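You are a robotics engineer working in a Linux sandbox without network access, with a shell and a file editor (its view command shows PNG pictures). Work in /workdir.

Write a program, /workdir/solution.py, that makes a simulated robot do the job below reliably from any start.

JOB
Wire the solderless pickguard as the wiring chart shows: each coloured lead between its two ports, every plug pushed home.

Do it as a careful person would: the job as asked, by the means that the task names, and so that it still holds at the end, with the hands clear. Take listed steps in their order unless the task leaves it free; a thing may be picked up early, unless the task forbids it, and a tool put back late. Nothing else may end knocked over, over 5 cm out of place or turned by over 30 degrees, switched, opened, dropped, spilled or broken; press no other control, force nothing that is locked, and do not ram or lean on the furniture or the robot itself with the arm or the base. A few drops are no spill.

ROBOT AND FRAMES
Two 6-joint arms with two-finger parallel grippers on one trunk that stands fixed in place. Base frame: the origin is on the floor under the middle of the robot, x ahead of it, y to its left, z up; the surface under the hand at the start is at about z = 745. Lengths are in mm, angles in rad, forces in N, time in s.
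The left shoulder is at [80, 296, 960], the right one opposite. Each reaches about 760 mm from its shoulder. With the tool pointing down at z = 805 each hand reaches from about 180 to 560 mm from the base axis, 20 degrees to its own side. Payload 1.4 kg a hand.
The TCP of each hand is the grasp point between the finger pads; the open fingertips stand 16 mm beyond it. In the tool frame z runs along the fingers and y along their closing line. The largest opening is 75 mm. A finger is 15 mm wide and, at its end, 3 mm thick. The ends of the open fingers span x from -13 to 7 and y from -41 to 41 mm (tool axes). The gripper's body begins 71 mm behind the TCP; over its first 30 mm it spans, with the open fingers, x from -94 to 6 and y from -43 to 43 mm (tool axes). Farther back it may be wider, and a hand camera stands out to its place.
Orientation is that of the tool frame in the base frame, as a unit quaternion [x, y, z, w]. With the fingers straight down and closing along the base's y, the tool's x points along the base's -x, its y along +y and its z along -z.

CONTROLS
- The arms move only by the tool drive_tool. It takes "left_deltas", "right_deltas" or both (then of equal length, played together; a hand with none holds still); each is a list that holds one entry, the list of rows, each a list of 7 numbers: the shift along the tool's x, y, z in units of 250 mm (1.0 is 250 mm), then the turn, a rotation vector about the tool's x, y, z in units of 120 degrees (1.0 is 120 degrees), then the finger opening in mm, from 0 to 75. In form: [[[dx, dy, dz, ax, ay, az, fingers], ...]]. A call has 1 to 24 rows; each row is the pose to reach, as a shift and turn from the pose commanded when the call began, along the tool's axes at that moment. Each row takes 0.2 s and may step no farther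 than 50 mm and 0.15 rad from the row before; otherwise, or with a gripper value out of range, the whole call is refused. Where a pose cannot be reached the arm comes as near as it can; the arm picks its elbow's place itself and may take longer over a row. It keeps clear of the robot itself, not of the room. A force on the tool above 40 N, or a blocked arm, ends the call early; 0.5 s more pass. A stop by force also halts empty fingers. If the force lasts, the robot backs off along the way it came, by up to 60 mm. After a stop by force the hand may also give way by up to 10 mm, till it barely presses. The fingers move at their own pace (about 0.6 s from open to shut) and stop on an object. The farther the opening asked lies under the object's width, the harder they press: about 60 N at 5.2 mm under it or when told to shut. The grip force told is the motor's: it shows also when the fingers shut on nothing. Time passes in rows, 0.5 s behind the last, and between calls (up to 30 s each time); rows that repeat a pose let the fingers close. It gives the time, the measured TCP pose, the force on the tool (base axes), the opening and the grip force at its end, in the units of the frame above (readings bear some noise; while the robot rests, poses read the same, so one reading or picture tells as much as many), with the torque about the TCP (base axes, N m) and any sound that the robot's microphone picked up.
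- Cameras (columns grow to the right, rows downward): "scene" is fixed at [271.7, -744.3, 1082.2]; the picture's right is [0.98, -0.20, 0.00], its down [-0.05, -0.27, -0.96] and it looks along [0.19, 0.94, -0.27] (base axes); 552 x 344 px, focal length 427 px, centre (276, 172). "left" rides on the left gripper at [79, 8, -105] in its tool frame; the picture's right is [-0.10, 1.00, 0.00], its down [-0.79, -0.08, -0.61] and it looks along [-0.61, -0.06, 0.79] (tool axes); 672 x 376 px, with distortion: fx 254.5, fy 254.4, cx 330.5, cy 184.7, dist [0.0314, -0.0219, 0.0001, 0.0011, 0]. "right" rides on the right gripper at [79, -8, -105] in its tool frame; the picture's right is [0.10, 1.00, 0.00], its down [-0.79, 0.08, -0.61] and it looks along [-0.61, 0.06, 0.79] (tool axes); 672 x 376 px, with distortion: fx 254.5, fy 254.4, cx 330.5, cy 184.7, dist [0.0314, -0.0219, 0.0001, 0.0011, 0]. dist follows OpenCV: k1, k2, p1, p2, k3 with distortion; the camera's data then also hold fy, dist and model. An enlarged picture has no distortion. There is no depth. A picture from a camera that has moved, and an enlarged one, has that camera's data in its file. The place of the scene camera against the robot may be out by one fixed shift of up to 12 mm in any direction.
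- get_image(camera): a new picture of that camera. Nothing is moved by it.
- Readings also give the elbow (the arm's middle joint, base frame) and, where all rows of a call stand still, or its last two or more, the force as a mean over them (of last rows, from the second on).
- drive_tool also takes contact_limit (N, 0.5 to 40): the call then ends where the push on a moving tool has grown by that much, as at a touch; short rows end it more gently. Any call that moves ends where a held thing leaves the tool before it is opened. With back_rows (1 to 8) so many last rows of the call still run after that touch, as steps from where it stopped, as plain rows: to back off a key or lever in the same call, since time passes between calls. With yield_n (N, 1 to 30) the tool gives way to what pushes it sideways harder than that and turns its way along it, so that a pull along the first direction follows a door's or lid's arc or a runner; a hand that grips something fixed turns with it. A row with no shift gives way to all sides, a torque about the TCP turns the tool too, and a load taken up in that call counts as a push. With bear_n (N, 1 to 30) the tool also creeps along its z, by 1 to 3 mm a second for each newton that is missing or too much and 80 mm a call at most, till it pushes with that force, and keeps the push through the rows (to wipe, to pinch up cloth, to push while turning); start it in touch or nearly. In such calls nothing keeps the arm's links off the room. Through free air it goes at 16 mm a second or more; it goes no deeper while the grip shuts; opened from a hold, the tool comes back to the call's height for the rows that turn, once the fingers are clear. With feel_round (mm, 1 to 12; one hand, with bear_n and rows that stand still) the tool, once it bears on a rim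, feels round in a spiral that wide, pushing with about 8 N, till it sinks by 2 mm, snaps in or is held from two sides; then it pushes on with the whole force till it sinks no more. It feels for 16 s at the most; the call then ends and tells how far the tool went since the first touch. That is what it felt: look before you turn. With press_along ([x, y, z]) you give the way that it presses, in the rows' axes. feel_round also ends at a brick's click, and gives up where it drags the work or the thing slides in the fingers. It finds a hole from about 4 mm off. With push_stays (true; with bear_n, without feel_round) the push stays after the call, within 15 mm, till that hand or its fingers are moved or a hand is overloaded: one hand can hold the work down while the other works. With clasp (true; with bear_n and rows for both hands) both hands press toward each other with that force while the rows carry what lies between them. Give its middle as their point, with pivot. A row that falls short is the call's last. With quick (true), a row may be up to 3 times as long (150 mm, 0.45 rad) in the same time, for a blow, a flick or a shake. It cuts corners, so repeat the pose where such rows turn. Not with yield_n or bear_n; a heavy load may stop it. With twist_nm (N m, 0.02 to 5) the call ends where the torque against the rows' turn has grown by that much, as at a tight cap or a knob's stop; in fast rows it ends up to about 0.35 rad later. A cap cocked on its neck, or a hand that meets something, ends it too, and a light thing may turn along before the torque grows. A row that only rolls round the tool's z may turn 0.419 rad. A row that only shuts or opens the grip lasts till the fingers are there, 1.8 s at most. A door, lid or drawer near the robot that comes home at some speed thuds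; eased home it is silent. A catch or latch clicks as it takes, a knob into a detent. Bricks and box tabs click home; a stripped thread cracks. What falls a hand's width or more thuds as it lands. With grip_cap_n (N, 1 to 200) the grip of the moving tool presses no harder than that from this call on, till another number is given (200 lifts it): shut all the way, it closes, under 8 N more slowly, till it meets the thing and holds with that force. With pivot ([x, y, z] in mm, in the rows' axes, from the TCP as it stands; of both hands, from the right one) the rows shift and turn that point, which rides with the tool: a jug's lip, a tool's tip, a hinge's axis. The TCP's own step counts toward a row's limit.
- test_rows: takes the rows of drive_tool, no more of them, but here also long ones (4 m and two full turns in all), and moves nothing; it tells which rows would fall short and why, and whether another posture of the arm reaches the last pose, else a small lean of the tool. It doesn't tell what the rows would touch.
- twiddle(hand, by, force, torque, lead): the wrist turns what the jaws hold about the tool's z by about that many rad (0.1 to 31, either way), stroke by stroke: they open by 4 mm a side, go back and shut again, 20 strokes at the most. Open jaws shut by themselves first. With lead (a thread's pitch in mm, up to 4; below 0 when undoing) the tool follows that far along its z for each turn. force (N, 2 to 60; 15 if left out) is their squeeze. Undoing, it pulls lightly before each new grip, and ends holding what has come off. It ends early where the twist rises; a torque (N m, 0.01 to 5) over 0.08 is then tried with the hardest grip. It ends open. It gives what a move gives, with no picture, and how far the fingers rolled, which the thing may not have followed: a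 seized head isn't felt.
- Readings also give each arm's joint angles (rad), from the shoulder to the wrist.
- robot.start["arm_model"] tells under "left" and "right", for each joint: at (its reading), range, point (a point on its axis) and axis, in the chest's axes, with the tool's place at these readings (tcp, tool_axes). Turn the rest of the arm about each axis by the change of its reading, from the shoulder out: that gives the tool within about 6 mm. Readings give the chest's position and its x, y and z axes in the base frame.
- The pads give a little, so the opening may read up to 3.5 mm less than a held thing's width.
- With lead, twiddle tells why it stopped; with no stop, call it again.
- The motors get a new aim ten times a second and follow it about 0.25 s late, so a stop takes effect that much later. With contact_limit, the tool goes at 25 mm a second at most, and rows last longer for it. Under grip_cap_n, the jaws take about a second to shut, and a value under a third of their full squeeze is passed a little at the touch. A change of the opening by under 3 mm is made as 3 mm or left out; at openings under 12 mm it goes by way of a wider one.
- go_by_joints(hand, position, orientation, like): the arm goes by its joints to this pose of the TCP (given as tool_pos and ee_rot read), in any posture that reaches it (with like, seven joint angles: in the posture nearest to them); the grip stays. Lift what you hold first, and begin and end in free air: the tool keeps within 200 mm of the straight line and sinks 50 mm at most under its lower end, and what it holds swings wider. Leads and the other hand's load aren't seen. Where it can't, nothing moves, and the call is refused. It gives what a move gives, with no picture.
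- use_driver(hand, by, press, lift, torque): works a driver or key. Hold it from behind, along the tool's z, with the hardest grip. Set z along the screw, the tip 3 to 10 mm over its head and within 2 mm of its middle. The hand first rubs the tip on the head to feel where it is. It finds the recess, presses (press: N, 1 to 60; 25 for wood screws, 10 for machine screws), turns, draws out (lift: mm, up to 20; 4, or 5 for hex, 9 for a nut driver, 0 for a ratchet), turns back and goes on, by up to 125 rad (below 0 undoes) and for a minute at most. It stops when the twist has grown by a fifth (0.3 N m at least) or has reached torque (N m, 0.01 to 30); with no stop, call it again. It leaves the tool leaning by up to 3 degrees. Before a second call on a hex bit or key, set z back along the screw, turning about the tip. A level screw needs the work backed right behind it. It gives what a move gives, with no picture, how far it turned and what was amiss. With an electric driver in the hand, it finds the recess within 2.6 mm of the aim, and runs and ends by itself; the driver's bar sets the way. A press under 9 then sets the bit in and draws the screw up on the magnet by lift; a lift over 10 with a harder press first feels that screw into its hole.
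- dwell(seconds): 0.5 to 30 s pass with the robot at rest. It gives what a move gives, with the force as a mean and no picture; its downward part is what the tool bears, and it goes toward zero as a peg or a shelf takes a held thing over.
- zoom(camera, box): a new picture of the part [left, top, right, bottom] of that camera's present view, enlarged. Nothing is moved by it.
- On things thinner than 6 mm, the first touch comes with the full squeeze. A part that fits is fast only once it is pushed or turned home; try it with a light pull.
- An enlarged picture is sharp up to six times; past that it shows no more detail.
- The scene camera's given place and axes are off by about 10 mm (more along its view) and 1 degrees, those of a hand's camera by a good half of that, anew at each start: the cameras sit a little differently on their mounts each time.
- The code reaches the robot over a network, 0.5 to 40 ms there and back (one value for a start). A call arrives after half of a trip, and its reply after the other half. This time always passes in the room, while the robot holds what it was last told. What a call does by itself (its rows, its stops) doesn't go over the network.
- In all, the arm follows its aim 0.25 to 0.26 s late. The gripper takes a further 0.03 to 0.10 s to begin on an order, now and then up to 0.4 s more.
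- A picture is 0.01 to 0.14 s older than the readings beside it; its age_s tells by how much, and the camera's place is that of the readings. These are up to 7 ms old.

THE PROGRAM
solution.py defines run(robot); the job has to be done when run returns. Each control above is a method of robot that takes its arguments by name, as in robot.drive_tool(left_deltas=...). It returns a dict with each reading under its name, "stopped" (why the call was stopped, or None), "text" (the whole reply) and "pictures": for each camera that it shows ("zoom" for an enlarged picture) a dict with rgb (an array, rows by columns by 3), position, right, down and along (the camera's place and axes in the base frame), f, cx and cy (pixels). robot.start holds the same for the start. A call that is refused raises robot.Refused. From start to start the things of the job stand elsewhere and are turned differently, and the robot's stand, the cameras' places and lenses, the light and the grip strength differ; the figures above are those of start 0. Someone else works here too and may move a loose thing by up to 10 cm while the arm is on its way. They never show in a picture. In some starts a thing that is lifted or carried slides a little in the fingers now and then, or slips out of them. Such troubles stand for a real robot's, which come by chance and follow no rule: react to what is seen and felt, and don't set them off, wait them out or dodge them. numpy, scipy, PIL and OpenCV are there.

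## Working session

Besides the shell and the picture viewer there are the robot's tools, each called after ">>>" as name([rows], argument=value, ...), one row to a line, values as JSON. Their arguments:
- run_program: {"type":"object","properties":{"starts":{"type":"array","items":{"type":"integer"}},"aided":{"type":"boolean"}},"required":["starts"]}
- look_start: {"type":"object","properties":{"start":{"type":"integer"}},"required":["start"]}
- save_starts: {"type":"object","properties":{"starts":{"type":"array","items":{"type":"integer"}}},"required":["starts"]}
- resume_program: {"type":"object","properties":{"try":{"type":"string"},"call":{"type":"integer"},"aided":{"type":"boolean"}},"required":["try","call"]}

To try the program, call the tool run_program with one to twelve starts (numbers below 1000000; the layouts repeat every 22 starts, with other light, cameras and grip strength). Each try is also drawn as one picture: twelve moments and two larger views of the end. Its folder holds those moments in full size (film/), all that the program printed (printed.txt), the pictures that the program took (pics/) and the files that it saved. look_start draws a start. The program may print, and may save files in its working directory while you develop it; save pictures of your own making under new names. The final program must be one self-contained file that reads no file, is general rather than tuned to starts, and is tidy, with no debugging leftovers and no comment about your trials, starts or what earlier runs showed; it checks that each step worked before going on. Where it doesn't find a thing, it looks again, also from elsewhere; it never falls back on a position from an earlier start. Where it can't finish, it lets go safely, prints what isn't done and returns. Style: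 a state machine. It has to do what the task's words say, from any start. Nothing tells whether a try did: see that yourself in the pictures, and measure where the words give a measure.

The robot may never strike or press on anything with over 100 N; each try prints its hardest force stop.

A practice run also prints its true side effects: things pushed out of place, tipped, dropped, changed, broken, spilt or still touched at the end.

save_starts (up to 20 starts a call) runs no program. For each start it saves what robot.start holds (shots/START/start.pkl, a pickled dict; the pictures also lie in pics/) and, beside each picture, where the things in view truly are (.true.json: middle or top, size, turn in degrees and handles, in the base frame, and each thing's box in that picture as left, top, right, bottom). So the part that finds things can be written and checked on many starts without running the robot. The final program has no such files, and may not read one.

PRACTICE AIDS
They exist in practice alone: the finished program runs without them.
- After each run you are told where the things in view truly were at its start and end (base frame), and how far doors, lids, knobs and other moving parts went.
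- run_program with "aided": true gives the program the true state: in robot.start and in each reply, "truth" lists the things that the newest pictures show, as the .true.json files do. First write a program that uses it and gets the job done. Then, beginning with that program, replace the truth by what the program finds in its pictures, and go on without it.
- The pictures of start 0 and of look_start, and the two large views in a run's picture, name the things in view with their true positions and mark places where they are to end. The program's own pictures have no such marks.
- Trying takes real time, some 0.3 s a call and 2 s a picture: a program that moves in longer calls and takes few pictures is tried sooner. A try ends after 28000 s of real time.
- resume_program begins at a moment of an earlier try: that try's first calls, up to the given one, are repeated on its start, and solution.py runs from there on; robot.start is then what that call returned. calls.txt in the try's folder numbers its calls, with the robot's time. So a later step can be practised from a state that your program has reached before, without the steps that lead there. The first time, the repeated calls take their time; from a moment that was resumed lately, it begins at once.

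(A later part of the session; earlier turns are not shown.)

>>> run_program(starts=[72,94,79,101,70,71,87,80,69,85,66,75])

```text
start 72: the program ran to its end; ended at 1672 s after 1245 calls; force stops 2, the hardest at 40 N; side effects: none; picture: runs/036_start72/film.png
truly, at the start (base frame, mm): white lead middle [420.0, 326.0, 759.0]; white plug middle [340.0, 326.0, 758.0], turned 0.0 degrees; white plug middle [500.0, 326.0, 758.0], turned 180.0 degrees; yellow lead middle [420.0, 250.0, 759.0]; yellow plug middle [340.0, 250.0, 758.0], turned 0.0 degrees; yellow plug middle [500.0, 250.0, 758.0], turned 180.0 degrees; red lead middle [420.0, 377.0, 760.0]; red plug middle [350.0, 395.0, 745.0], turned -165.0 degrees; red plug middle [500.0, 364.0, 759.0], turned 180.0 degrees; blue lead middle [420.0, 288.0, 759.0]; blue plug middle [340.0, 288.0, 758.0], turned 0.0 degrees; blue plug middle [500.0, 288.0, 758.0], turned 180.0 degrees; green lead middle [420.0, -236.0, 759.0]; green plug middle [340.0, -236.0, 758.0], turned 0.0 degrees; green plug middle [500.0, -236.0, 758.0], turned 180.0 degrees; orange lead middle [420.0, -160.0, 759.0]
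truly, at the end (base frame, mm): white lead middle [434.0, 127.0, 815.0]; white plug middle [440.0, 135.0, 801.0], turned 0.0 degrees; white plug middle [383.0, 144.0, 801.0], turned 0.0 degrees; yellow lead middle [441.0, 116.0, 806.0]; yellow plug middle [383.0, 116.0, 801.0], turned 0.0 degrees; yellow plug middle [440.0, 77.0, 801.0], turned 1.0 degrees; red lead middle [438.0, 53.0, 793.0]; red plug middle [440.0, 19.0, 801.0], turned 1.0 degrees; red plug middle [383.0, 88.0, 801.0], turned 0.0 degrees; blue lead middle [420.0, 24.0, 798.0]; blue plug middle [383.0, 60.0, 801.0], turned 0.0 degrees; blue plug middle [400.0, 21.0, 801.0], turned 1.0 degrees; green lead middle [394.0, -27.0, 791.0]; green plug middle [363.0, -36.0, 801.0], turned 1.0 degrees; green plug middle [367.0, 7.0, 801.0], turned 0.0 degrees; orange lead middle [370.0, -87.0, 793.0]
SEAT: the white plug does not go into BRIDGE
SEAT: stopped in row 2 (right hand): the force on the tool passed its limit at 40 N (the readings are from after the stop); the commanded pose is now the measured one
SEAT: stopped in row 3 (right hand): the force on the tool passed its limit at 40 N (the readings are from after the stop); the commanded pose is now the measured one
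SEAT: the white plug does not go into SELECTOR B
the red plug is not in rack -80 +319
All leads are wired and pushed home.

start 94: the program ran to its end; ended at 786 s after 412 calls; force stops 1, the hardest at 40 N; side effects: lm white lead b is still touched; picture: runs/036_start94/film.png
truly, at the start (base frame, mm): white lead middle [420.0, 326.0, 759.0]; white plug middle [340.0, 326.0, 758.0], turned 0.0 degrees; white plug middle [500.0, 326.0, 758.0], turned 180.0 degrees; yellow lead middle [420.0, 250.0, 759.0]; yellow plug middle [340.0, 250.0, 758.0], turned 0.0 degrees; yellow plug middle [500.0, 250.0, 758.0], turned 180.0 degrees; red lead middle [420.0, 377.0, 760.0]; red plug middle [350.0, 395.0, 745.0], turned -165.0 degrees; red plug middle [500.0, 364.0, 759.0], turned 180.0 degrees; blue lead middle [420.0, 288.0, 759.0]; blue plug middle [340.0, 288.0, 758.0], turned 0.0 degrees; blue plug middle [500.0, 288.0, 758.0], turned 180.0 degrees; green lead middle [420.0, -236.0, 759.0]; green plug middle [340.0, -236.0, 758.0], turned 0.0 degrees; green plug middle [500.0, -236.0, 758.0], turned 180.0 degrees; orange lead middle [420.0, -160.0, 759.0]
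truly, at the end (base frame, mm): white lead middle [468.0, 131.0, 1266.0]; white plug middle [480.0, 129.0, 1194.0], turned -119.0 degrees; white plug middle [463.0, 146.0, 1317.0], turned -122.0 degrees; yellow lead middle [438.0, 116.0, 805.0]; yellow plug middle [383.0, 116.0, 801.0], turned 0.0 degrees; yellow plug middle [440.0, 77.0, 801.0], turned 1.0 degrees; red lead middle [445.0, 60.0, 811.0]; red plug middle [440.0, 19.0, 801.0], turned 2.0 degrees; red plug middle [383.0, 88.0, 801.0], turned 1.0 degrees; blue lead middle [420.0, 288.0, 759.0]; blue plug middle [340.0, 288.0, 758.0], turned 0.0 degrees; blue plug middle [500.0, 288.0, 758.0], turned 180.0 degrees; green lead middle [420.0, -236.0, 759.0]; green plug middle [340.0, -236.0, 758.0], turned 0.0 degrees; green plug middle [500.0, -236.0, 758.0], turned 180.0 degrees; orange lead middle [420.0, -160.0, 759.0]
the red plug is not in rack -80 +319
the white plug is not in NECK
CATCH: the white plug is lost from sight
CATCH: the white plug is lost from sight
CATCH: the white plug is lost from sight
CATCH: the white plug is lost from sight
EXCHANGE: the hands cannot pass the white lead
CATCH: the white plug is lost from sight

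start 79: the program ran to its end; ended at 1816 s after 1101 calls; force stops 0; side effects: lm purple lead b is still touched; picture: runs/036_start79/film.png
truly, at the start (base frame, mm): white lead middle [370.0, 326.0, 759.0]; white plug middle [290.0, 326.0, 758.0], turned 0.0 degrees; white plug middle [450.0, 326.0, 758.0], turned 180.0 degrees; yellow lead middle [370.0, 250.0, 759.0]; yellow plug middle [290.0, 250.0, 758.0], turned 0.0 degrees; yellow plug middle [450.0, 250.0, 758.0], turned 180.0 degrees; red lead middle [370.0, 364.0, 759.0]; red plug middle [290.0, 364.0, 758.0], turned 0.0 degrees; red plug middle [450.0, 364.0, 758.0], turned 180.0 degrees; blue lead middle [370.0, 288.0, 759.0]; blue plug middle [290.0, 288.0, 758.0], turned 0.0 degrees; blue plug middle [450.0, 288.0, 758.0], turned 180.0 degrees; green lead middle [370.0, -236.0, 759.0]; green plug middle [290.0, -236.0, 758.0], turned 0.0 degrees; green plug middle [450.0, -236.0, 758.0], turned 180.0 degrees; orange lead middle [370.0, -160.0, 759.0]
truly, at the end (base frame, mm): white lead middle [390.0, 156.0, 796.0]; white plug middle [333.0, 144.0, 801.0], turned 1.0 degrees; white plug middle [390.0, 135.0, 801.0], turned 1.0 degrees; yellow lead middle [395.0, 112.0, 810.0]; yellow plug middle [333.0, 116.0, 801.0], turned 1.0 degrees; yellow plug middle [390.0, 77.0, 801.0], turned 1.0 degrees; red lead middle [395.0, 64.0, 807.0]; red plug middle [333.0, 88.0, 801.0], turned 0.0 degrees; red plug middle [390.0, 19.0, 801.0], turned 1.0 degrees; blue lead middle [370.0, 288.0, 759.0]; blue plug middle [290.0, 288.0, 758.0], turned 0.0 degrees; blue plug middle [450.0, 288.0, 758.0], turned 180.0 degrees; green lead middle [370.0, -236.0, 759.0]; green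 plug middle [290.0, -236.0, 758.0], turned 0.0 degrees; green plug middle [450.0, -236.0, 758.0], turned 180.0 degrees; orange lead middle [321.0, -86.0, 793.0]
the purple plug is not in rack -80 -319
the purple plug is not in rack +80 -319
CATCH: the left hand cannot reach where it is to go
SEAT: the purple plug does not go into VOLUME OUT
SEAT: the purple plug does not go into TREBLE IN
CATCH: the left hand cannot reach where it is to go
EXCHANGE: the purple plug is still not caught squarely
EXCHANGE: the purple plug is still not caught squarely
SEAT: the purple plug does not go into VOLUME IN

start 101: the program ran to its end; ended at 890 s after 545 calls; force stops 0; side effects: lm purple lead b is still touched; lm purple lead a is still touched; picture: runs/036_start101/film.png
truly, at the start (base frame, mm): white lead middle [370.0, 326.0, 759.0]; white plug middle [290.0, 326.0, 758.0], turned 0.0 degrees; white plug middle [450.0, 326.0, 758.0], turned 180.0 degrees; yellow lead middle [370.0, 250.0, 759.0]; yellow plug middle [290.0, 250.0, 758.0], turned 0.0 degrees; yellow plug middle [450.0, 250.0, 758.0], turned 180.0 degrees; red lead middle [370.0, 364.0, 759.0]; red plug middle [290.0, 364.0, 758.0], turned 0.0 degrees; red plug middle [450.0, 364.0, 758.0], turned 180.0 degrees; blue lead middle [370.0, 288.0, 759.0]; blue plug middle [290.0, 288.0, 758.0], turned 0.0 degrees; blue plug middle [450.0, 288.0, 758.0], turned 180.0 degrees; green lead middle [370.0, -236.0, 759.0]; green plug middle [290.0, -236.0, 758.0], turned 0.0 degrees; green plug middle [450.0, -236.0, 758.0], turned 180.0 degrees; orange lead middle [370.0, -160.0, 759.0]
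truly, at the end (base frame, mm): white lead middle [390.0, 156.0, 796.0]; white plug middle [333.0, 144.0, 801.0], turned 1.0 degrees; white plug middle [390.0, 135.0, 801.0], turned 1.0 degrees; yellow lead middle [395.0, 111.0, 809.0]; yellow plug middle [333.0, 116.0, 801.0], turned 0.0 degrees; yellow plug middle [390.0, 77.0, 801.0], turned 0.0 degrees; red lead middle [395.0, 64.0, 807.0]; red plug middle [333.0, 88.0, 801.0], turned 0.0 degrees; red plug middle [390.0, 19.0, 801.0], turned 0.0 degrees; blue lead middle [370.0, 288.0, 759.0]; blue plug middle [290.0, 288.0, 758.0], turned 0.0 degrees; blue plug middle [450.0, 288.0, 758.0], turned 180.0 degrees; green lead middle [370.0, -236.0, 759.0]; green plug middle [290.0, -236.0, 758.0], turned 0.0 degrees; green plug middle [450.0, -236.0, 758.0], turned 180.0 degrees; orange lead middle [322.0, -86.0, 794.0]
the purple plug is not in rack -80 -319
the purple plug is not in rack +80 -319
CATCH: the left hand cannot reach where it is to go
EXCHANGE: the hands cannot pass the purple lead
RECOVER: the right hand cannot reach where it is to go
RECOVER: the right hand cannot reach where it is to go
RECOVER: the right hand cannot reach where it is to go
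RECOVER: the right hand cannot reach where it is to go
RECOVER: the right hand cannot reach where it is to go

start 70: the program ran to its end; ended at 1248 s after 1000 calls; force stops 0; side effects: none; picture: runs/036_start70/film.png
truly, at the start (base frame, mm): white lead middle [470.0, 176.0, 759.0]; white plug middle [390.0, 176.0, 758.0], turned 0.0 degrees; white plug middle [550.0, 176.0, 758.0], turned 180.0 degrees; yellow lead middle [470.0, 100.0, 759.0]; yellow plug middle [390.0, 100.0, 758.0], turned 0.0 degrees; yellow plug middle [550.0, 100.0, 758.0], turned 180.0 degrees; red lead middle [470.0, 214.0, 759.0]; red plug middle [390.0, 214.0, 758.0], turned 0.0 degrees; red plug middle [550.0, 214.0, 758.0], turned 180.0 degrees; blue lead middle [470.0, 138.0, 759.0]; blue plug middle [390.0, 138.0, 758.0], turned 0.0 degrees; blue plug middle [550.0, 138.0, 758.0], turned 180.0 degrees; green lead middle [470.0, -386.0, 759.0]; green plug middle [390.0, -386.0, 758.0], turned 0.0 degrees; green plug middle [550.0, -386.0, 758.0], turned 180.0 degrees; orange lead middle [470.0, -310.0, 759.0]
truly, at the end (base frame, mm): white lead middle [490.0, 6.0, 795.0]; white plug middle [433.0, -6.0, 801.0], turned 0.0 degrees; white plug middle [490.0, -15.0, 801.0], turned 1.0 degrees; yellow lead middle [496.0, -40.0, 802.0]; yellow plug middle [433.0, -34.0, 801.0], turned 0.0 degrees; yellow plug middle [490.0, -73.0, 801.0], turned 1.0 degrees; red lead middle [495.0, -86.0, 807.0]; red plug middle [433.0, -62.0, 801.0], turned 0.0 degrees; red plug middle [490.0, -131.0, 801.0], turned 1.0 degrees; blue lead middle [470.0, -126.0, 798.0]; blue plug middle [433.0, -90.0, 801.0], turned 0.0 degrees; blue plug middle [450.0,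 -129.0, 801.0], turned 0.0 degrees; green lead middle [447.0, -153.0, 803.0]; green plug middle [413.0, -186.0, 801.0], turned 1.0 degrees; green plug middle [417.0, -143.0, 801.0], turned 1.0 degrees; orange lead middle [426.0, -233.0, 813.0]
All leads are wired and pushed home.

start 71: the program ran to its end; ended at 1068 s after 853 calls; force stops 0; side effects: none; picture: runs/036_start71/film.png
truly, at the start (base frame, mm): white lead middle [420.0, 176.0, 759.0]; white plug middle [340.0, 176.0, 758.0], turned 0.0 degrees; white plug middle [500.0, 176.0, 758.0], turned 180.0 degrees; yellow lead middle [420.0, 100.0, 759.0]; yellow plug middle [340.0, 100.0, 758.0], turned 0.0 degrees; yellow plug middle [500.0, 100.0, 758.0], turned 180.0 degrees; red lead middle [420.0, 214.0, 759.0]; red plug middle [340.0, 214.0, 758.0], turned 0.0 degrees; red plug middle [500.0, 214.0, 758.0], turned 180.0 degrees; blue lead middle [420.0, 138.0, 759.0]; blue plug middle [340.0, 138.0, 758.0], turned 0.0 degrees; blue plug middle [500.0, 138.0, 758.0], turned 180.0 degrees; green lead middle [420.0, -386.0, 759.0]; green plug middle [340.0, -386.0, 758.0], turned 0.0 degrees; green plug middle [500.0, -386.0, 758.0], turned 180.0 degrees; orange lead middle [420.0, -310.0, 759.0]
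truly, at the end (base frame, mm): white lead middle [439.0, 6.0, 795.0]; white plug middle [383.0, -6.0, 801.0], turned 0.0 degrees; white plug middle [440.0, -15.0, 801.0], turned 1.0 degrees; yellow lead middle [446.0, -40.0, 803.0]; yellow plug middle [383.0, -34.0, 801.0], turned 0.0 degrees; yellow plug middle [440.0, -73.0, 801.0], turned 1.0 degrees; red lead middle [445.0, -87.0, 807.0]; red plug middle [383.0, -62.0, 801.0], turned 0.0 degrees; red plug middle [440.0, -131.0, 801.0], turned 0.0 degrees; blue lead middle [421.0, -127.0, 798.0]; blue plug middle [383.0, -90.0, 801.0], turned 1.0 degrees; blue plug middle [400.0, -130.0, 802.0], turned 0.0 degrees; green lead middle [395.0, -149.0, 802.0]; green plug middle [363.0, -186.0, 801.0], turned 1.0 degrees; green plug middle [367.0, -143.0, 801.0], turned 1.0 degrees; orange lead middle [379.0, -231.0, 808.0]
All leads are wired and pushed home.

start 87: the program ran to its end; ended at 1270 s after 995 calls; force stops 0; side effects: none; picture: runs/036_start87/film.png
truly, at the start (base frame, mm): white lead middle [420.0, 176.0, 759.0]; white plug middle [340.0, 176.0, 758.0], turned 0.0 degrees; white plug middle [500.0, 176.0, 758.0], turned 180.0 degrees; yellow lead middle [420.0, 100.0, 759.0]; yellow plug middle [340.0, 100.0, 758.0], turned 0.0 degrees; yellow plug middle [500.0, 100.0, 758.0], turned 180.0 degrees; red lead middle [420.0, 214.0, 759.0]; red plug middle [340.0, 214.0, 758.0], turned 0.0 degrees; red plug middle [500.0, 214.0, 758.0], turned 180.0 degrees; blue lead middle [420.0, 138.0, 759.0]; blue plug middle [340.0, 138.0, 758.0], turned 0.0 degrees; blue plug middle [500.0, 138.0, 758.0], turned 180.0 degrees; green lead middle [420.0, -386.0, 759.0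]; green plug middle [340.0, -386.0, 758.0], turned 0.0 degrees; green plug middle [500.0, -386.0, 758.0], turned 180.0 degrees; orange lead middle [420.0, -310.0, 759.0]
truly, at the end (base frame, mm): white lead middle [440.0, 6.0, 795.0]; white plug middle [383.0, -6.0, 801.0], turned 0.0 degrees; white plug middle [440.0, -15.0, 801.0], turned 1.0 degrees; yellow lead middle [445.0, -40.0, 801.0]; yellow plug middle [383.0, -34.0, 801.0], turned 0.0 degrees; yellow plug middle [440.0, -73.0, 801.0], turned 1.0 degrees; red lead middle [445.0, -86.0, 807.0]; red plug middle [383.0, -62.0, 801.0], turned 0.0 degrees; red plug middle [440.0, -131.0, 801.0], turned 0.0 degrees; blue lead middle [420.0, -127.0, 798.0]; blue plug middle [383.0, -90.0, 801.0], turned 0.0 degrees; blue plug middle [400.0, -129.0, 801.0], turned 0.0 degrees; green lead middle [393.0, -145.0, 803.0]; green plug middle [363.0, -186.0, 801.0], turned 1.0 degrees; green plug middle [367.0, -143.0, 801.0], turned 1.0 degrees; orange lead middle [376.0, -233.0, 814.0]
All leads are wired and pushed home.

start 80: the program ran to its end; ended at 1041 s after 816 calls; force stops 0; side effects: none; picture: runs/036_start80/film.png
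truly, at the start (base frame, mm): white lead middle [470.0, 226.0, 759.0]; white plug middle [390.0, 226.0, 758.0], turned 0.0 degrees; white plug middle [550.0, 226.0, 758.0], turned 180.0 degrees; yellow lead middle [470.0, 150.0, 759.0]; yellow plug middle [390.0, 150.0, 758.0], turned 0.0 degrees; yellow plug middle [550.0, 150.0, 758.0], turned 180.0 degrees; red lead middle [470.0, 264.0, 759.0]; red plug middle [390.0, 264.0, 758.0], turned 0.0 degrees; red plug middle [550.0, 264.0, 758.0], turned 180.0 degrees; blue lead middle [470.0, 188.0, 759.0]; blue plug middle [390.0, 188.0, 758.0], turned 0.0 degrees; blue plug middle [550.0, 188.0, 758.0], turned 180.0 degrees; green lead middle [470.0, -336.0, 759.0]; green plug middle [390.0, -336.0, 758.0], turned 0.0 degrees; green plug middle [550.0, -336.0, 758.0], turned 180.0 degrees; orange lead middle [470.0, -260.0, 759.0]
truly, at the end (base frame, mm): white lead middle [490.0, 56.0, 795.0]; white plug middle [433.0, 44.0, 801.0], turned 0.0 degrees; white plug middle [490.0, 35.0, 801.0], turned 1.0 degrees; yellow lead middle [495.0, 10.0, 801.0]; yellow plug middle [433.0, 16.0, 801.0], turned 0.0 degrees; yellow plug middle [490.0, -23.0, 801.0], turned 1.0 degrees; red lead middle [495.0, -36.0, 807.0]; red plug middle [433.0, -12.0, 801.0], turned 0.0 degrees; red plug middle [490.0, -81.0, 801.0], turned 1.0 degrees; blue lead middle [471.0, -76.0, 798.0]; blue plug middle [433.0, -40.0, 801.0], turned 0.0 degrees; blue plug middle [450.0, -79.0, 801.0], turned 1.0 degrees; green lead middle [443.0, -95.0, 805.0]; green plug middle [413.0, -136.0, 801.0], turned 1.0 degrees; green plug middle [417.0, -93.0, 801.0], turned 1.0 degrees; orange lead middle [429.0, -181.0, 809.0]
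All leads are wired and pushed home.

start 69: the program ran to its end; ended at 902 s after 687 calls; force stops 0; side effects: none; picture: runs/036_start69/film.png
truly, at the start (base frame, mm): white lead middle [470.0, 326.0, 759.0]; white plug middle [550.0, 326.0, 758.0], turned -180.0 degrees; yellow lead middle [470.0, 250.0, 759.0]; yellow plug middle [390.0, 250.0, 758.0], turned 0.0 degrees; yellow plug middle [550.0, 250.0, 758.0], turned -180.0 degrees; red lead middle [470.0, 364.0, 759.0]; red plug middle [390.0, 364.0, 758.0], turned 0.0 degrees; red plug middle [550.0, 364.0, 758.0], turned -180.0 degrees; blue lead middle [470.0, 288.0, 759.0]; blue plug middle [390.0, 288.0, 758.0], turned 0.0 degrees; blue plug middle [550.0, 288.0, 758.0], turned -180.0 degrees; green lead middle [470.0, -236.0, 759.0]; green plug middle [390.0, -236.0, 758.0], turned 0.0 degrees; green plug middle [550.0, -236.0, 758.0], turned -180.0 degrees; orange lead middle [470.0, -160.0, 759.0]; orange plug middle [390.0, -160.0, 758.0], turned 0.0 degrees
truly, at the end (base frame, mm): white lead middle [485.0, 125.0, 815.0]; white plug middle [490.0, 135.0, 801.0], turned 0.0 degrees; white plug middle [433.0, 144.0, 801.0], turned 1.0 degrees; yellow lead middle [479.0, 84.0, 812.0]; yellow plug middle [490.0, 77.0, 801.0], turned 0.0 degrees; yellow plug middle [433.0, 116.0, 801.0], turned 0.0 degrees; red lead middle [494.0, 64.0, 802.0]; red plug middle [433.0, 88.0, 801.0], turned 0.0 degrees; red plug middle [490.0, 19.0, 801.0], turned 2.0 degrees; blue lead middle [470.0, 24.0, 798.0]; blue plug middle [433.0, 60.0, 801.0], turned 0.0 degrees; blue plug middle [450.0, 21.0, 801.0], turned 1.0 degrees; green lead middle [443.0, -27.0, 791.0];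 green plug middle [413.0, -36.0, 801.0], turned 1.0 degrees; green plug middle [417.0, 7.0, 801.0], turned 0.0 degrees; orange lead middle [421.0, -86.0, 793.0]
All leads are wired and pushed home.

start 85: the program ran to its end; ended at 897 s after 698 calls; force stops 0; side effects: none; picture: runs/036_start85/film.png
truly, at the start (base frame, mm): white lead middle [420.0, 376.0, 759.0]; white plug middle [340.0, 376.0, 758.0], turned 0.0 degrees; white plug middle [500.0, 376.0, 758.0], turned 180.0 degrees; yellow lead middle [420.0, 300.0, 759.0]; yellow plug middle [340.0, 300.0, 758.0], turned 0.0 degrees; yellow plug middle [500.0, 300.0, 758.0], turned 180.0 degrees; red lead middle [420.0, 414.0, 759.0]; red plug middle [340.0, 414.0, 758.0], turned 0.0 degrees; red plug middle [500.0, 414.0, 758.0], turned 180.0 degrees; blue lead middle [420.0, 338.0, 759.0]; blue plug middle [340.0, 338.0, 758.0], turned 0.0 degrees; blue plug middle [500.0, 338.0, 758.0], turned 180.0 degrees; green lead middle [420.0, -186.0, 759.0]; green plug middle [340.0, -186.0, 758.0], turned 0.0 degrees; green plug middle [500.0, -186.0, 758.0], turned 180.0 degrees; orange lead middle [420.0, -110.0, 759.0]
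truly, at the end (base frame, mm): white lead middle [436.0, 175.0, 815.0]; white plug middle [440.0, 185.0, 801.0], turned 0.0 degrees; white plug middle [383.0, 194.0, 801.0], turned 0.0 degrees; yellow lead middle [435.0, 139.0, 817.0]; yellow plug middle [440.0, 127.0, 801.0], turned 0.0 degrees; yellow plug middle [383.0, 166.0, 801.0], turned 1.0 degrees; red lead middle [437.0, 104.0, 791.0]; red plug middle [383.0, 138.0, 801.0], turned 1.0 degrees; red plug middle [440.0, 69.0, 801.0], turned 0.0 degrees; blue lead middle [420.0, 74.0, 798.0]; blue plug middle [383.0, 110.0, 801.0], turned 0.0 degrees; blue plug middle [400.0, 71.0, 801.0], turned 1.0 degrees; green lead middle [394.0, 23.0, 791.0]; green plug middle [363.0, 14.0, 801.0], turned 1.0 degrees; green plug middle [367.0, 57.0, 801.0], turned 1.0 degrees; orange lead middle [372.0, -36.0, 794.0]
All leads are wired and pushed home.

start 66: the program ran to its end; ended at 846 s after 657 calls; force stops 0; side effects: none; picture: runs/036_start66/film.png
truly, at the start (base frame, mm): white lead middle [420.0, 326.0, 759.0]; white plug middle [340.0, 326.0, 758.0], turned 0.0 degrees; white plug middle [500.0, 326.0, 758.0], turned 180.0 degrees; yellow lead middle [420.0, 250.0, 759.0]; yellow plug middle [340.0, 250.0, 758.0], turned 0.0 degrees; yellow plug middle [500.0, 250.0, 758.0], turned 180.0 degrees; red lead middle [420.0, 364.0, 759.0]; red plug middle [340.0, 364.0, 758.0], turned 0.0 degrees; red plug middle [500.0, 364.0, 758.0], turned 180.0 degrees; blue lead middle [420.0, 288.0, 759.0]; blue plug middle [340.0, 288.0, 758.0], turned 0.0 degrees; blue plug middle [500.0, 288.0, 758.0], turned 180.0 degrees; green lead middle [420.0, -236.0, 759.0]; green plug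 middle [340.0, -236.0, 758.0], turned 0.0 degrees; green plug middle [500.0, -236.0, 758.0], turned 180.0 degrees; orange lead middle [420.0, -160.0, 759.0]
truly, at the end (base frame, mm): white lead middle [437.0, 134.0, 815.0]; white plug middle [440.0, 135.0, 801.0], turned 0.0 degrees; white plug middle [383.0, 144.0, 801.0], turned 1.0 degrees; yellow lead middle [440.0, 116.0, 806.0]; yellow plug middle [383.0, 116.0, 801.0], turned 0.0 degrees; yellow plug middle [440.0, 77.0, 801.0], turned 1.0 degrees; red lead middle [445.0, 64.0, 807.0]; red plug middle [383.0, 88.0, 801.0], turned 1.0 degrees; red plug middle [440.0, 19.0, 801.0], turned 1.0 degrees; blue lead middle [420.0, 24.0, 798.0]; blue plug middle [383.0, 60.0, 801.0], turned 0.0 degrees; blue plug middle [400.0, 21.0, 801.0], turned 0.0 degrees; green lead middle [393.0, -27.0, 791.0]; green plug middle [363.0, -36.0, 801.0], turned 1.0 degrees; green plug middle [367.0, 7.0, 801.0], turned 0.0 degrees; orange lead middle [371.0, -86.0, 793.0]
All leads are wired and pushed home.

start 75: the program ran to its end; ended at 851 s after 669 calls; force stops 0; side effects: none; picture: runs/036_start75/film.png
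truly, at the start (base frame, mm): white lead middle [470.0, 276.0, 759.0]; white plug middle [390.0, 276.0, 758.0], turned 0.0 degrees; white plug middle [550.0, 276.0, 758.0], turned -180.0 degrees; yellow lead middle [470.0, 200.0, 759.0]; yellow plug middle [390.0, 200.0, 758.0], turned 0.0 degrees; yellow plug middle [550.0, 200.0, 758.0], turned -180.0 degrees; red lead middle [470.0, 314.0, 759.0]; red plug middle [390.0, 314.0, 758.0], turned 0.0 degrees; red plug middle [550.0, 314.0, 758.0], turned -180.0 degrees; blue lead middle [470.0, 238.0, 759.0]; blue plug middle [390.0, 238.0, 758.0], turned 0.0 degrees; blue plug middle [550.0, 238.0, 758.0], turned -180.0 degrees; green lead middle [470.0, -286.0, 759.0]; green plug middle [390.0, -286.0, 758.0], turned 0.0 degrees; green plug middle [550.0, -286.0, 758.0], turned -180.0 degrees; orange lead middle [470.0, -210.0, 759.0]
truly, at the end (base frame, mm): white lead middle [483.0, 72.0, 811.0]; white plug middle [490.0, 85.0, 801.0], turned 0.0 degrees; white plug middle [433.0, 94.0, 801.0], turned 1.0 degrees; yellow lead middle [490.0, 66.0, 804.0]; yellow plug middle [433.0, 66.0, 801.0], turned 0.0 degrees; yellow plug middle [490.0, 27.0, 801.0], turned 2.0 degrees; red lead middle [495.0, 14.0, 807.0]; red plug middle [433.0, 38.0, 801.0], turned 0.0 degrees; red plug middle [490.0, -31.0, 801.0], turned 1.0 degrees; blue lead middle [470.0, -26.0, 798.0]; blue plug middle [433.0, 10.0, 801.0], turned 0.0 degrees; blue plug middle [450.0, -29.0, 801.0], turned 1.0 degrees; green lead middle [443.0, -77.0, 791.0]; green plug middle [413.0, -86.0, 801.0], turned 1.0 degrees; green plug middle [417.0, -43.0, 801.0], turned 0.0 degrees; orange lead middle [422.0, -135.0, 793.0]
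All leads are wired and pushed home.
```

```bash
cd /workdir/tmp; for s in 72 94; do echo "== $s"; grep -E "=====|TROUBLE|arrange|face|release|no way" ../runs/036_start${s}/notes.txt | cut -c1-200 | awk -v m=$([ $s = 72 ] && echo 800 || echo 999) '$1<m'; done
```

```text
== 72
0 t0.0 ===== CALIBRATE None [] real 0 cpu 0
3 t2.0 ===== LOCATE None [] real 5 cpu 0
6 t4.0 ===== SURVEY None [] real 11 cpu 1
9 t5.8 ===== CHOOSE None [] real 16 cpu 2
9 t5.8 ===== TAKE white ['NECK', 'BRIDGE'] real 16 cpu 2
23 t19.4 ===== LIFT white ['NECK', 'BRIDGE'] real 43 cpu 3
25 t25.4 ===== CATCH white ['NECK', 'BRIDGE'] real 57 cpu 3
39 t52.3 ===== LOWER white ['NECK', 'BRIDGE'] real 126 cpu 11
46 t58.5 ===== SEAT white ['NECK', 'BRIDGE'] real 149 cpu 11
71 t88.9 ===== SEAT white ['NECK', 'BRIDGE'] real 224 cpu 12
201 t246.3 !!!!! TROUBLE the white plug does not go into BRIDGE
202 t246.3 ===== RECOVER white ['NECK', 'BRIDGE'] real 593 cpu 18
206 t250.7 ===== SEAT white ['NECK', 'SELECTOR B'] real 598 cpu 18
347 t415.6 !!!!! TROUBLE stopped in row 2 (right hand): the force on the tool passed its limit at 40 N (the readings are from after the stop); the commanded pose is now the measured one
348 t415.6 ===== RECOVER white ['NECK', 'SELECTOR B'] real 927 cpu 26
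352 t420.4 ===== SEAT white ['NECK', 'SELECTOR B'] real 934 cpu 26
390 t471.8 !!!!! TROUBLE stopped in row 3 (right hand): the force on the tool passed its limit at 40 N (the readings are from after the stop); the commanded pose is now the measured one
391 t471.8 ===== RECOVER white ['NECK', 'SELECTOR B'] real 1040 cpu 28
395 t476.6 ===== SEAT white ['NECK', 'SELECTOR B'] real 1047 cpu 28
514 t621.2 !!!!! TROUBLE the white plug does not go into SELECTOR B
515 t621.2 ===== RECOVER white ['NECK', 'SELECTOR B'] real 1361 cpu 34
522 t632.5 ===== CHOOSE white ['NECK', 'SELECTOR B'] real 1372 cpu 34
522 t632.5 ===== TAKE white ['NECK', 'SELECTOR OUT'] real 1372 cpu 34
533 t642.2 ===== LIFT white ['NECK', 'SELECTOR OUT'] real 1390 cpu 35
535 t646.8 ===== CATCH white ['NECK', 'SELECTOR OUT'] real 1398 cpu 35
538 t655.8 r      arrange u=[ 0.97  0.16 -0.19] tool=[ 0.21  0.   -0.98] pads=[0. 1. 0.] score=1.05 at=[ 470.  110. 1180.] turn=30.0 rise=0.0 n=42
549 t690.7 ===== LOWER white ['NECK', 'SELECTOR OUT'] real 1473 cpu 52
554 t695.5 ===== SEAT white ['NECK', 'SELECTOR OUT'] real 1488 cpu 53
569 t713.3 ===== SEAT white ['NECK', 'SELECTOR OUT'] real 1521 cpu 54
591 t739.0 ===== CHOOSE white ['NECK', 'SELECTOR OUT'] real 1567 cpu 55
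591 t739.0 ===== WALK white ['NECK', 'SELECTOR OUT'] real 1567 cpu 55
603 t752.3 ===== SEAT white ['SELECTOR N', 'SELECTOR OUT'] real 1584 cpu 56
621 t783.6 ===== CHOOSE white ['SELECTOR N', 'SELECTOR OUT'] real 1636 cpu 57
621 t783.6 ===== TAKE yellow ['SELECTOR M', 'MIDDLE'] real 1636 cpu 57
634 t794.6 ===== LIFT yellow ['SELECTOR M', 'MIDDLE'] real 1654 cpu 58
636 t800.7 ===== CATCH yellow ['SELECTOR M', 'MIDDLE'] real 1663 cpu 58
650 t827.0 ===== LOWER yellow ['SELECTOR M', 'MIDDLE'] real 1709 cpu 65
655 t831.9 ===== SEAT yellow ['SELECTOR M', 'MIDDLE'] real 1723 cpu 65
686 t867.7 ===== SEAT yellow ['SELECTOR M', 'MIDDLE'] real 1806 cpu 67
703 t891.9 ===== CHOOSE yellow ['SELECTOR M', 'MIDDLE'] real 1856 cpu 68
703 t891.9 ===== TAKE red ['SELECTOR B', 'SELECTOR OUT'] real 1856 cpu 68
711 t897.4 ===== TAKE red ['SELECTOR B', 'SELECTOR OUT'] real 1866 cpu 69
724 t911.2 ===== LIFT red ['SELECTOR B', 'SELECTOR OUT'] real 1884 cpu 70
726 t917.0 ===== CATCH red ['SELECTOR B', 'SELECTOR OUT'] real 1894 cpu 70
729 t925.2 r      arrange u=[ 0.55 -0.59  0.59] tool=[ 0.47  0.   -0.88] pads=[0. 1. 0.] score=0.94 at=[ 405.   95. 1090.] turn=-30.0 rise=0.0 n=20
742 t960.2 ===== EXCHANGE red ['SELECTOR B', 'SELECTOR OUT'] real 1967 cpu 86
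742 t960.2 l      face cost=45.0 along=[0.51 0.86 0.  ] leaving=[ 1.    0.   -0.09] n=19
761 t988.2 l      release limit=15 pics=[281]
765 t997.1 ===== CATCH red ['SELECTOR B', 'SELECTOR OUT'] real 2041 cpu 95
768 t1004.2 l      arrange u=[ 0.32 -0.94 -0.06] tool=[ 0.21  0.   -0.98] pads=[0. 1. 0.] score=0.87 at=[ 470. -110. 1180.] turn=-60.0 rise=0.0 n=15
773 t1030.3 l      arrange u=[ 0.99 -0.14 -0.06] tool=[ 0.21  0.   -0.98] pads=[0. 1. 0.] score=0.9 at=[ 470. -110. 1180.] turn=0.0 rise=0.0 n=8
784 t1066.9 ===== LOWER red ['SELECTOR B', 'SELECTOR OUT'] real 2168 cpu 126
789 t1071.9 ===== SEAT red ['SELECTOR B', 'SELECTOR OUT'] real 2183 cpu 126
== 94
0 t0.0 ===== CALIBRATE None [] real 0 cpu 0
3 t2.2 ===== LOCATE None [] real 6 cpu 0
6 t4.2 ===== SURVEY None [] real 14 cpu 1
9 t6.0 ===== CHOOSE None [] real 21 cpu 2
9 t6.0 ===== TAKE white ['NECK', 'BRIDGE'] real 21 cpu 2
23 t19.5 ===== LIFT white ['NECK', 'BRIDGE'] real 50 cpu 3
25 t25.5 ===== CATCH white ['NECK', 'BRIDGE'] real 63 cpu 3
37 t48.9 ===== LOWER white ['NECK', 'BRIDGE'] real 114 cpu 9
42 t53.7 ===== SEAT white ['NECK', 'BRIDGE'] real 132 cpu 10
57 t71.5 ===== SEAT white ['NECK', 'BRIDGE'] real 173 cpu 10
75 t95.3 ===== CHOOSE white ['NECK', 'BRIDGE'] real 223 cpu 11
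75 t95.3 ===== WALK white ['NECK', 'BRIDGE'] real 223 cpu 11
91 t113.0 ===== SEAT white ['SELECTOR N', 'BRIDGE'] real 254 cpu 13
108 t144.1 ===== CHOOSE white ['SELECTOR N', 'BRIDGE'] real 317 cpu 14
108 t144.1 ===== TAKE yellow ['SELECTOR M', 'MIDDLE'] real 317 cpu 14
119 t152.8 ===== LIFT yellow ['SELECTOR M', 'MIDDLE'] real 337 cpu 15
121 t158.8 ===== CATCH yellow ['SELECTOR M', 'MIDDLE'] real 347 cpu 15
133 t182.3 ===== LOWER yellow ['SELECTOR M', 'MIDDLE'] real 392 cpu 20
138 t186.9 ===== SEAT yellow ['SELECTOR M', 'MIDDLE'] real 407 cpu 21
155 t207.8 ===== SEAT yellow ['SELECTOR M', 'MIDDLE'] real 454 cpu 21
171 t230.2 ===== CHOOSE yellow ['SELECTOR M', 'MIDDLE'] real 497 cpu 22
171 t230.2 ===== TAKE red ['SELECTOR B', 'BRIDGE'] real 497 cpu 22
179 t235.7 ===== TAKE red ['SELECTOR B', 'BRIDGE'] real 508 cpu 23
190 t247.1 ===== LIFT red ['SELECTOR B', 'BRIDGE'] real 526 cpu 24
192 t252.8 ===== CATCH red ['SELECTOR B', 'BRIDGE'] real 537 cpu 24
195 t260.9 r      arrange u=[ 0.54 -0.59  0.6 ] tool=[ 0.47  0.   -0.88] pads=[0. 1. 0.] score=0.94 at=[ 405.   95. 1090.] turn=-30.0 rise=0.0 n=16
206 t293.2 ===== EXCHANGE red ['SELECTOR B', 'BRIDGE'] real 609 cpu 40
206 t293.2 l      face cost=10.0 along=[ 0.01  0.77 -0.64] leaving=[ 1.   -0.   -0.09] n=20
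222 t317.3 l      release limit=15 pics=[88]
226 t326.3 ===== CATCH red ['SELECTOR B', 'BRIDGE'] real 671 cpu 48
229 t332.6 l      arrange u=[ 1.   -0.09  0.03] tool=[ 0.34  0.   -0.94] pads=[0. 1. 0.] score=1.14 at=[ 470. -110. 1180.] turn=-15.0 rise=0.0 n=75
240 t367.6 ===== LOWER red ['SELECTOR B', 'BRIDGE'] real 741 cpu 65
245 t372.7 ===== SEAT red ['SELECTOR B', 'BRIDGE'] real 756 cpu 65
264 t395.8 ===== SEAT red ['SELECTOR B', 'BRIDGE'] real 799 cpu 66
280 t417.6 ===== CHOOSE red ['SELECTOR B', 'BRIDGE'] real 844 cpu 67
280 t417.6 ===== CHECK orange ['SELECTOR B', 'BRIDGE'] real 844 cpu 67
298 t424.9 ===== CHOOSE orange ['SELECTOR B', 'BRIDGE'] real 869 cpu 69
298 t424.9 ===== TAKE white ['NECK', 'SELECTOR OUT'] real 869 cpu 69
309 t433.4 ===== LIFT white ['NECK', 'SELECTOR OUT'] real 885 cpu 70
311 t438.1 ===== CATCH white ['NECK', 'SELECTOR OUT'] real 894 cpu 70
316 t451.1 r      no way u=[ 0.4  -0.15  0.9 ] looks=1
319 t471.8 ===== CATCH white ['NECK', 'SELECTOR OUT'] real 960 cpu 87
323 t482.6 r      arrange u=[ 0.65 -0.19  0.74] tool=[1. 0. 0.] pads=[0. 1. 0.] score=1.09 at=[ 420.  110. 1330.] turn=0.0 rise=17.0 n=34
331 t531.4 !!!!! TROUBLE the white plug is lost from sight
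332 t531.4 ===== RECOVER white ['NECK', 'SELECTOR OUT'] real 1080 cpu 125
337 t543.8 ===== LIFT white ['NECK', 'SELECTOR OUT'] real 1094 cpu 125
337 t543.8 ===== CATCH white ['NECK', 'SELECTOR OUT'] real 1094 cpu 125
343 t559.8 !!!!! TROUBLE the white plug is lost from sight
344 t559.8 ===== RECOVER white ['NECK', 'SELECTOR OUT'] real 1130 cpu 129
349 t571.7 ===== LIFT white ['NECK', 'SELECTOR OUT'] real 1143 cpu 130
349 t571.7 ===== CATCH white ['NECK', 'SELECTOR OUT'] real 1143 cpu 130
353 t582.5 r      arrange u=[ 0.66 -0.18  0.73] tool=[1. 0. 0.] pads=[0. 1. 0.] score=1.06 at=[ 420.  110. 1330.] turn=0.0 rise=17.0 n=37
363 t635.7 !!!!! TROUBLE the white plug is lost from sight
364 t635.7 ===== RECOVER white ['NECK', 'SELECTOR OUT'] real 1271 cpu 167
370 t647.9 ===== LIFT white ['NECK', 'SELECTOR OUT'] real 1282 cpu 168
370 t647.9 ===== CATCH white ['NECK', 'SELECTOR OUT'] real 1282 cpu 168
376 t663.9 !!!!! TROUBLE the white plug is lost from sight
377 t663.9 ===== RECOVER white ['NECK', 'SELECTOR OUT'] real 1317 cpu 172
382 t674.6 ===== LIFT white ['NECK', 'SELECTOR OUT'] real 1326 cpu 172
382 t674.6 ===== CATCH white ['NECK', 'SELECTOR OUT'] real 1326 cpu 172
386 t685.4 r      arrange u=[ 0.68 -0.19  0.71] tool=[1. 0. 0.] pads=[0. 1. 0.] score=1.03 at=[ 420.  110. 1330.] turn=15.0 rise=17.0 n=36
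398 t740.4 ===== EXCHANGE white ['NECK', 'SELECTOR OUT'] real 1443 cpu 209
398 t740.4 !!!!! TROUBLE the hands cannot pass the white lead
399 t740.4 ===== RECOVER white ['NECK', 'SELECTOR OUT'] real 1480 cpu 225
405 t768.5 ===== LIFT white ['NECK', 'SELECTOR OUT'] real 1490 cpu 225
405 t768.5 ===== CATCH white ['NECK', 'SELECTOR OUT'] real 1490 cpu 225
411 t785.0 !!!!! TROUBLE the white plug is lost from sight
```

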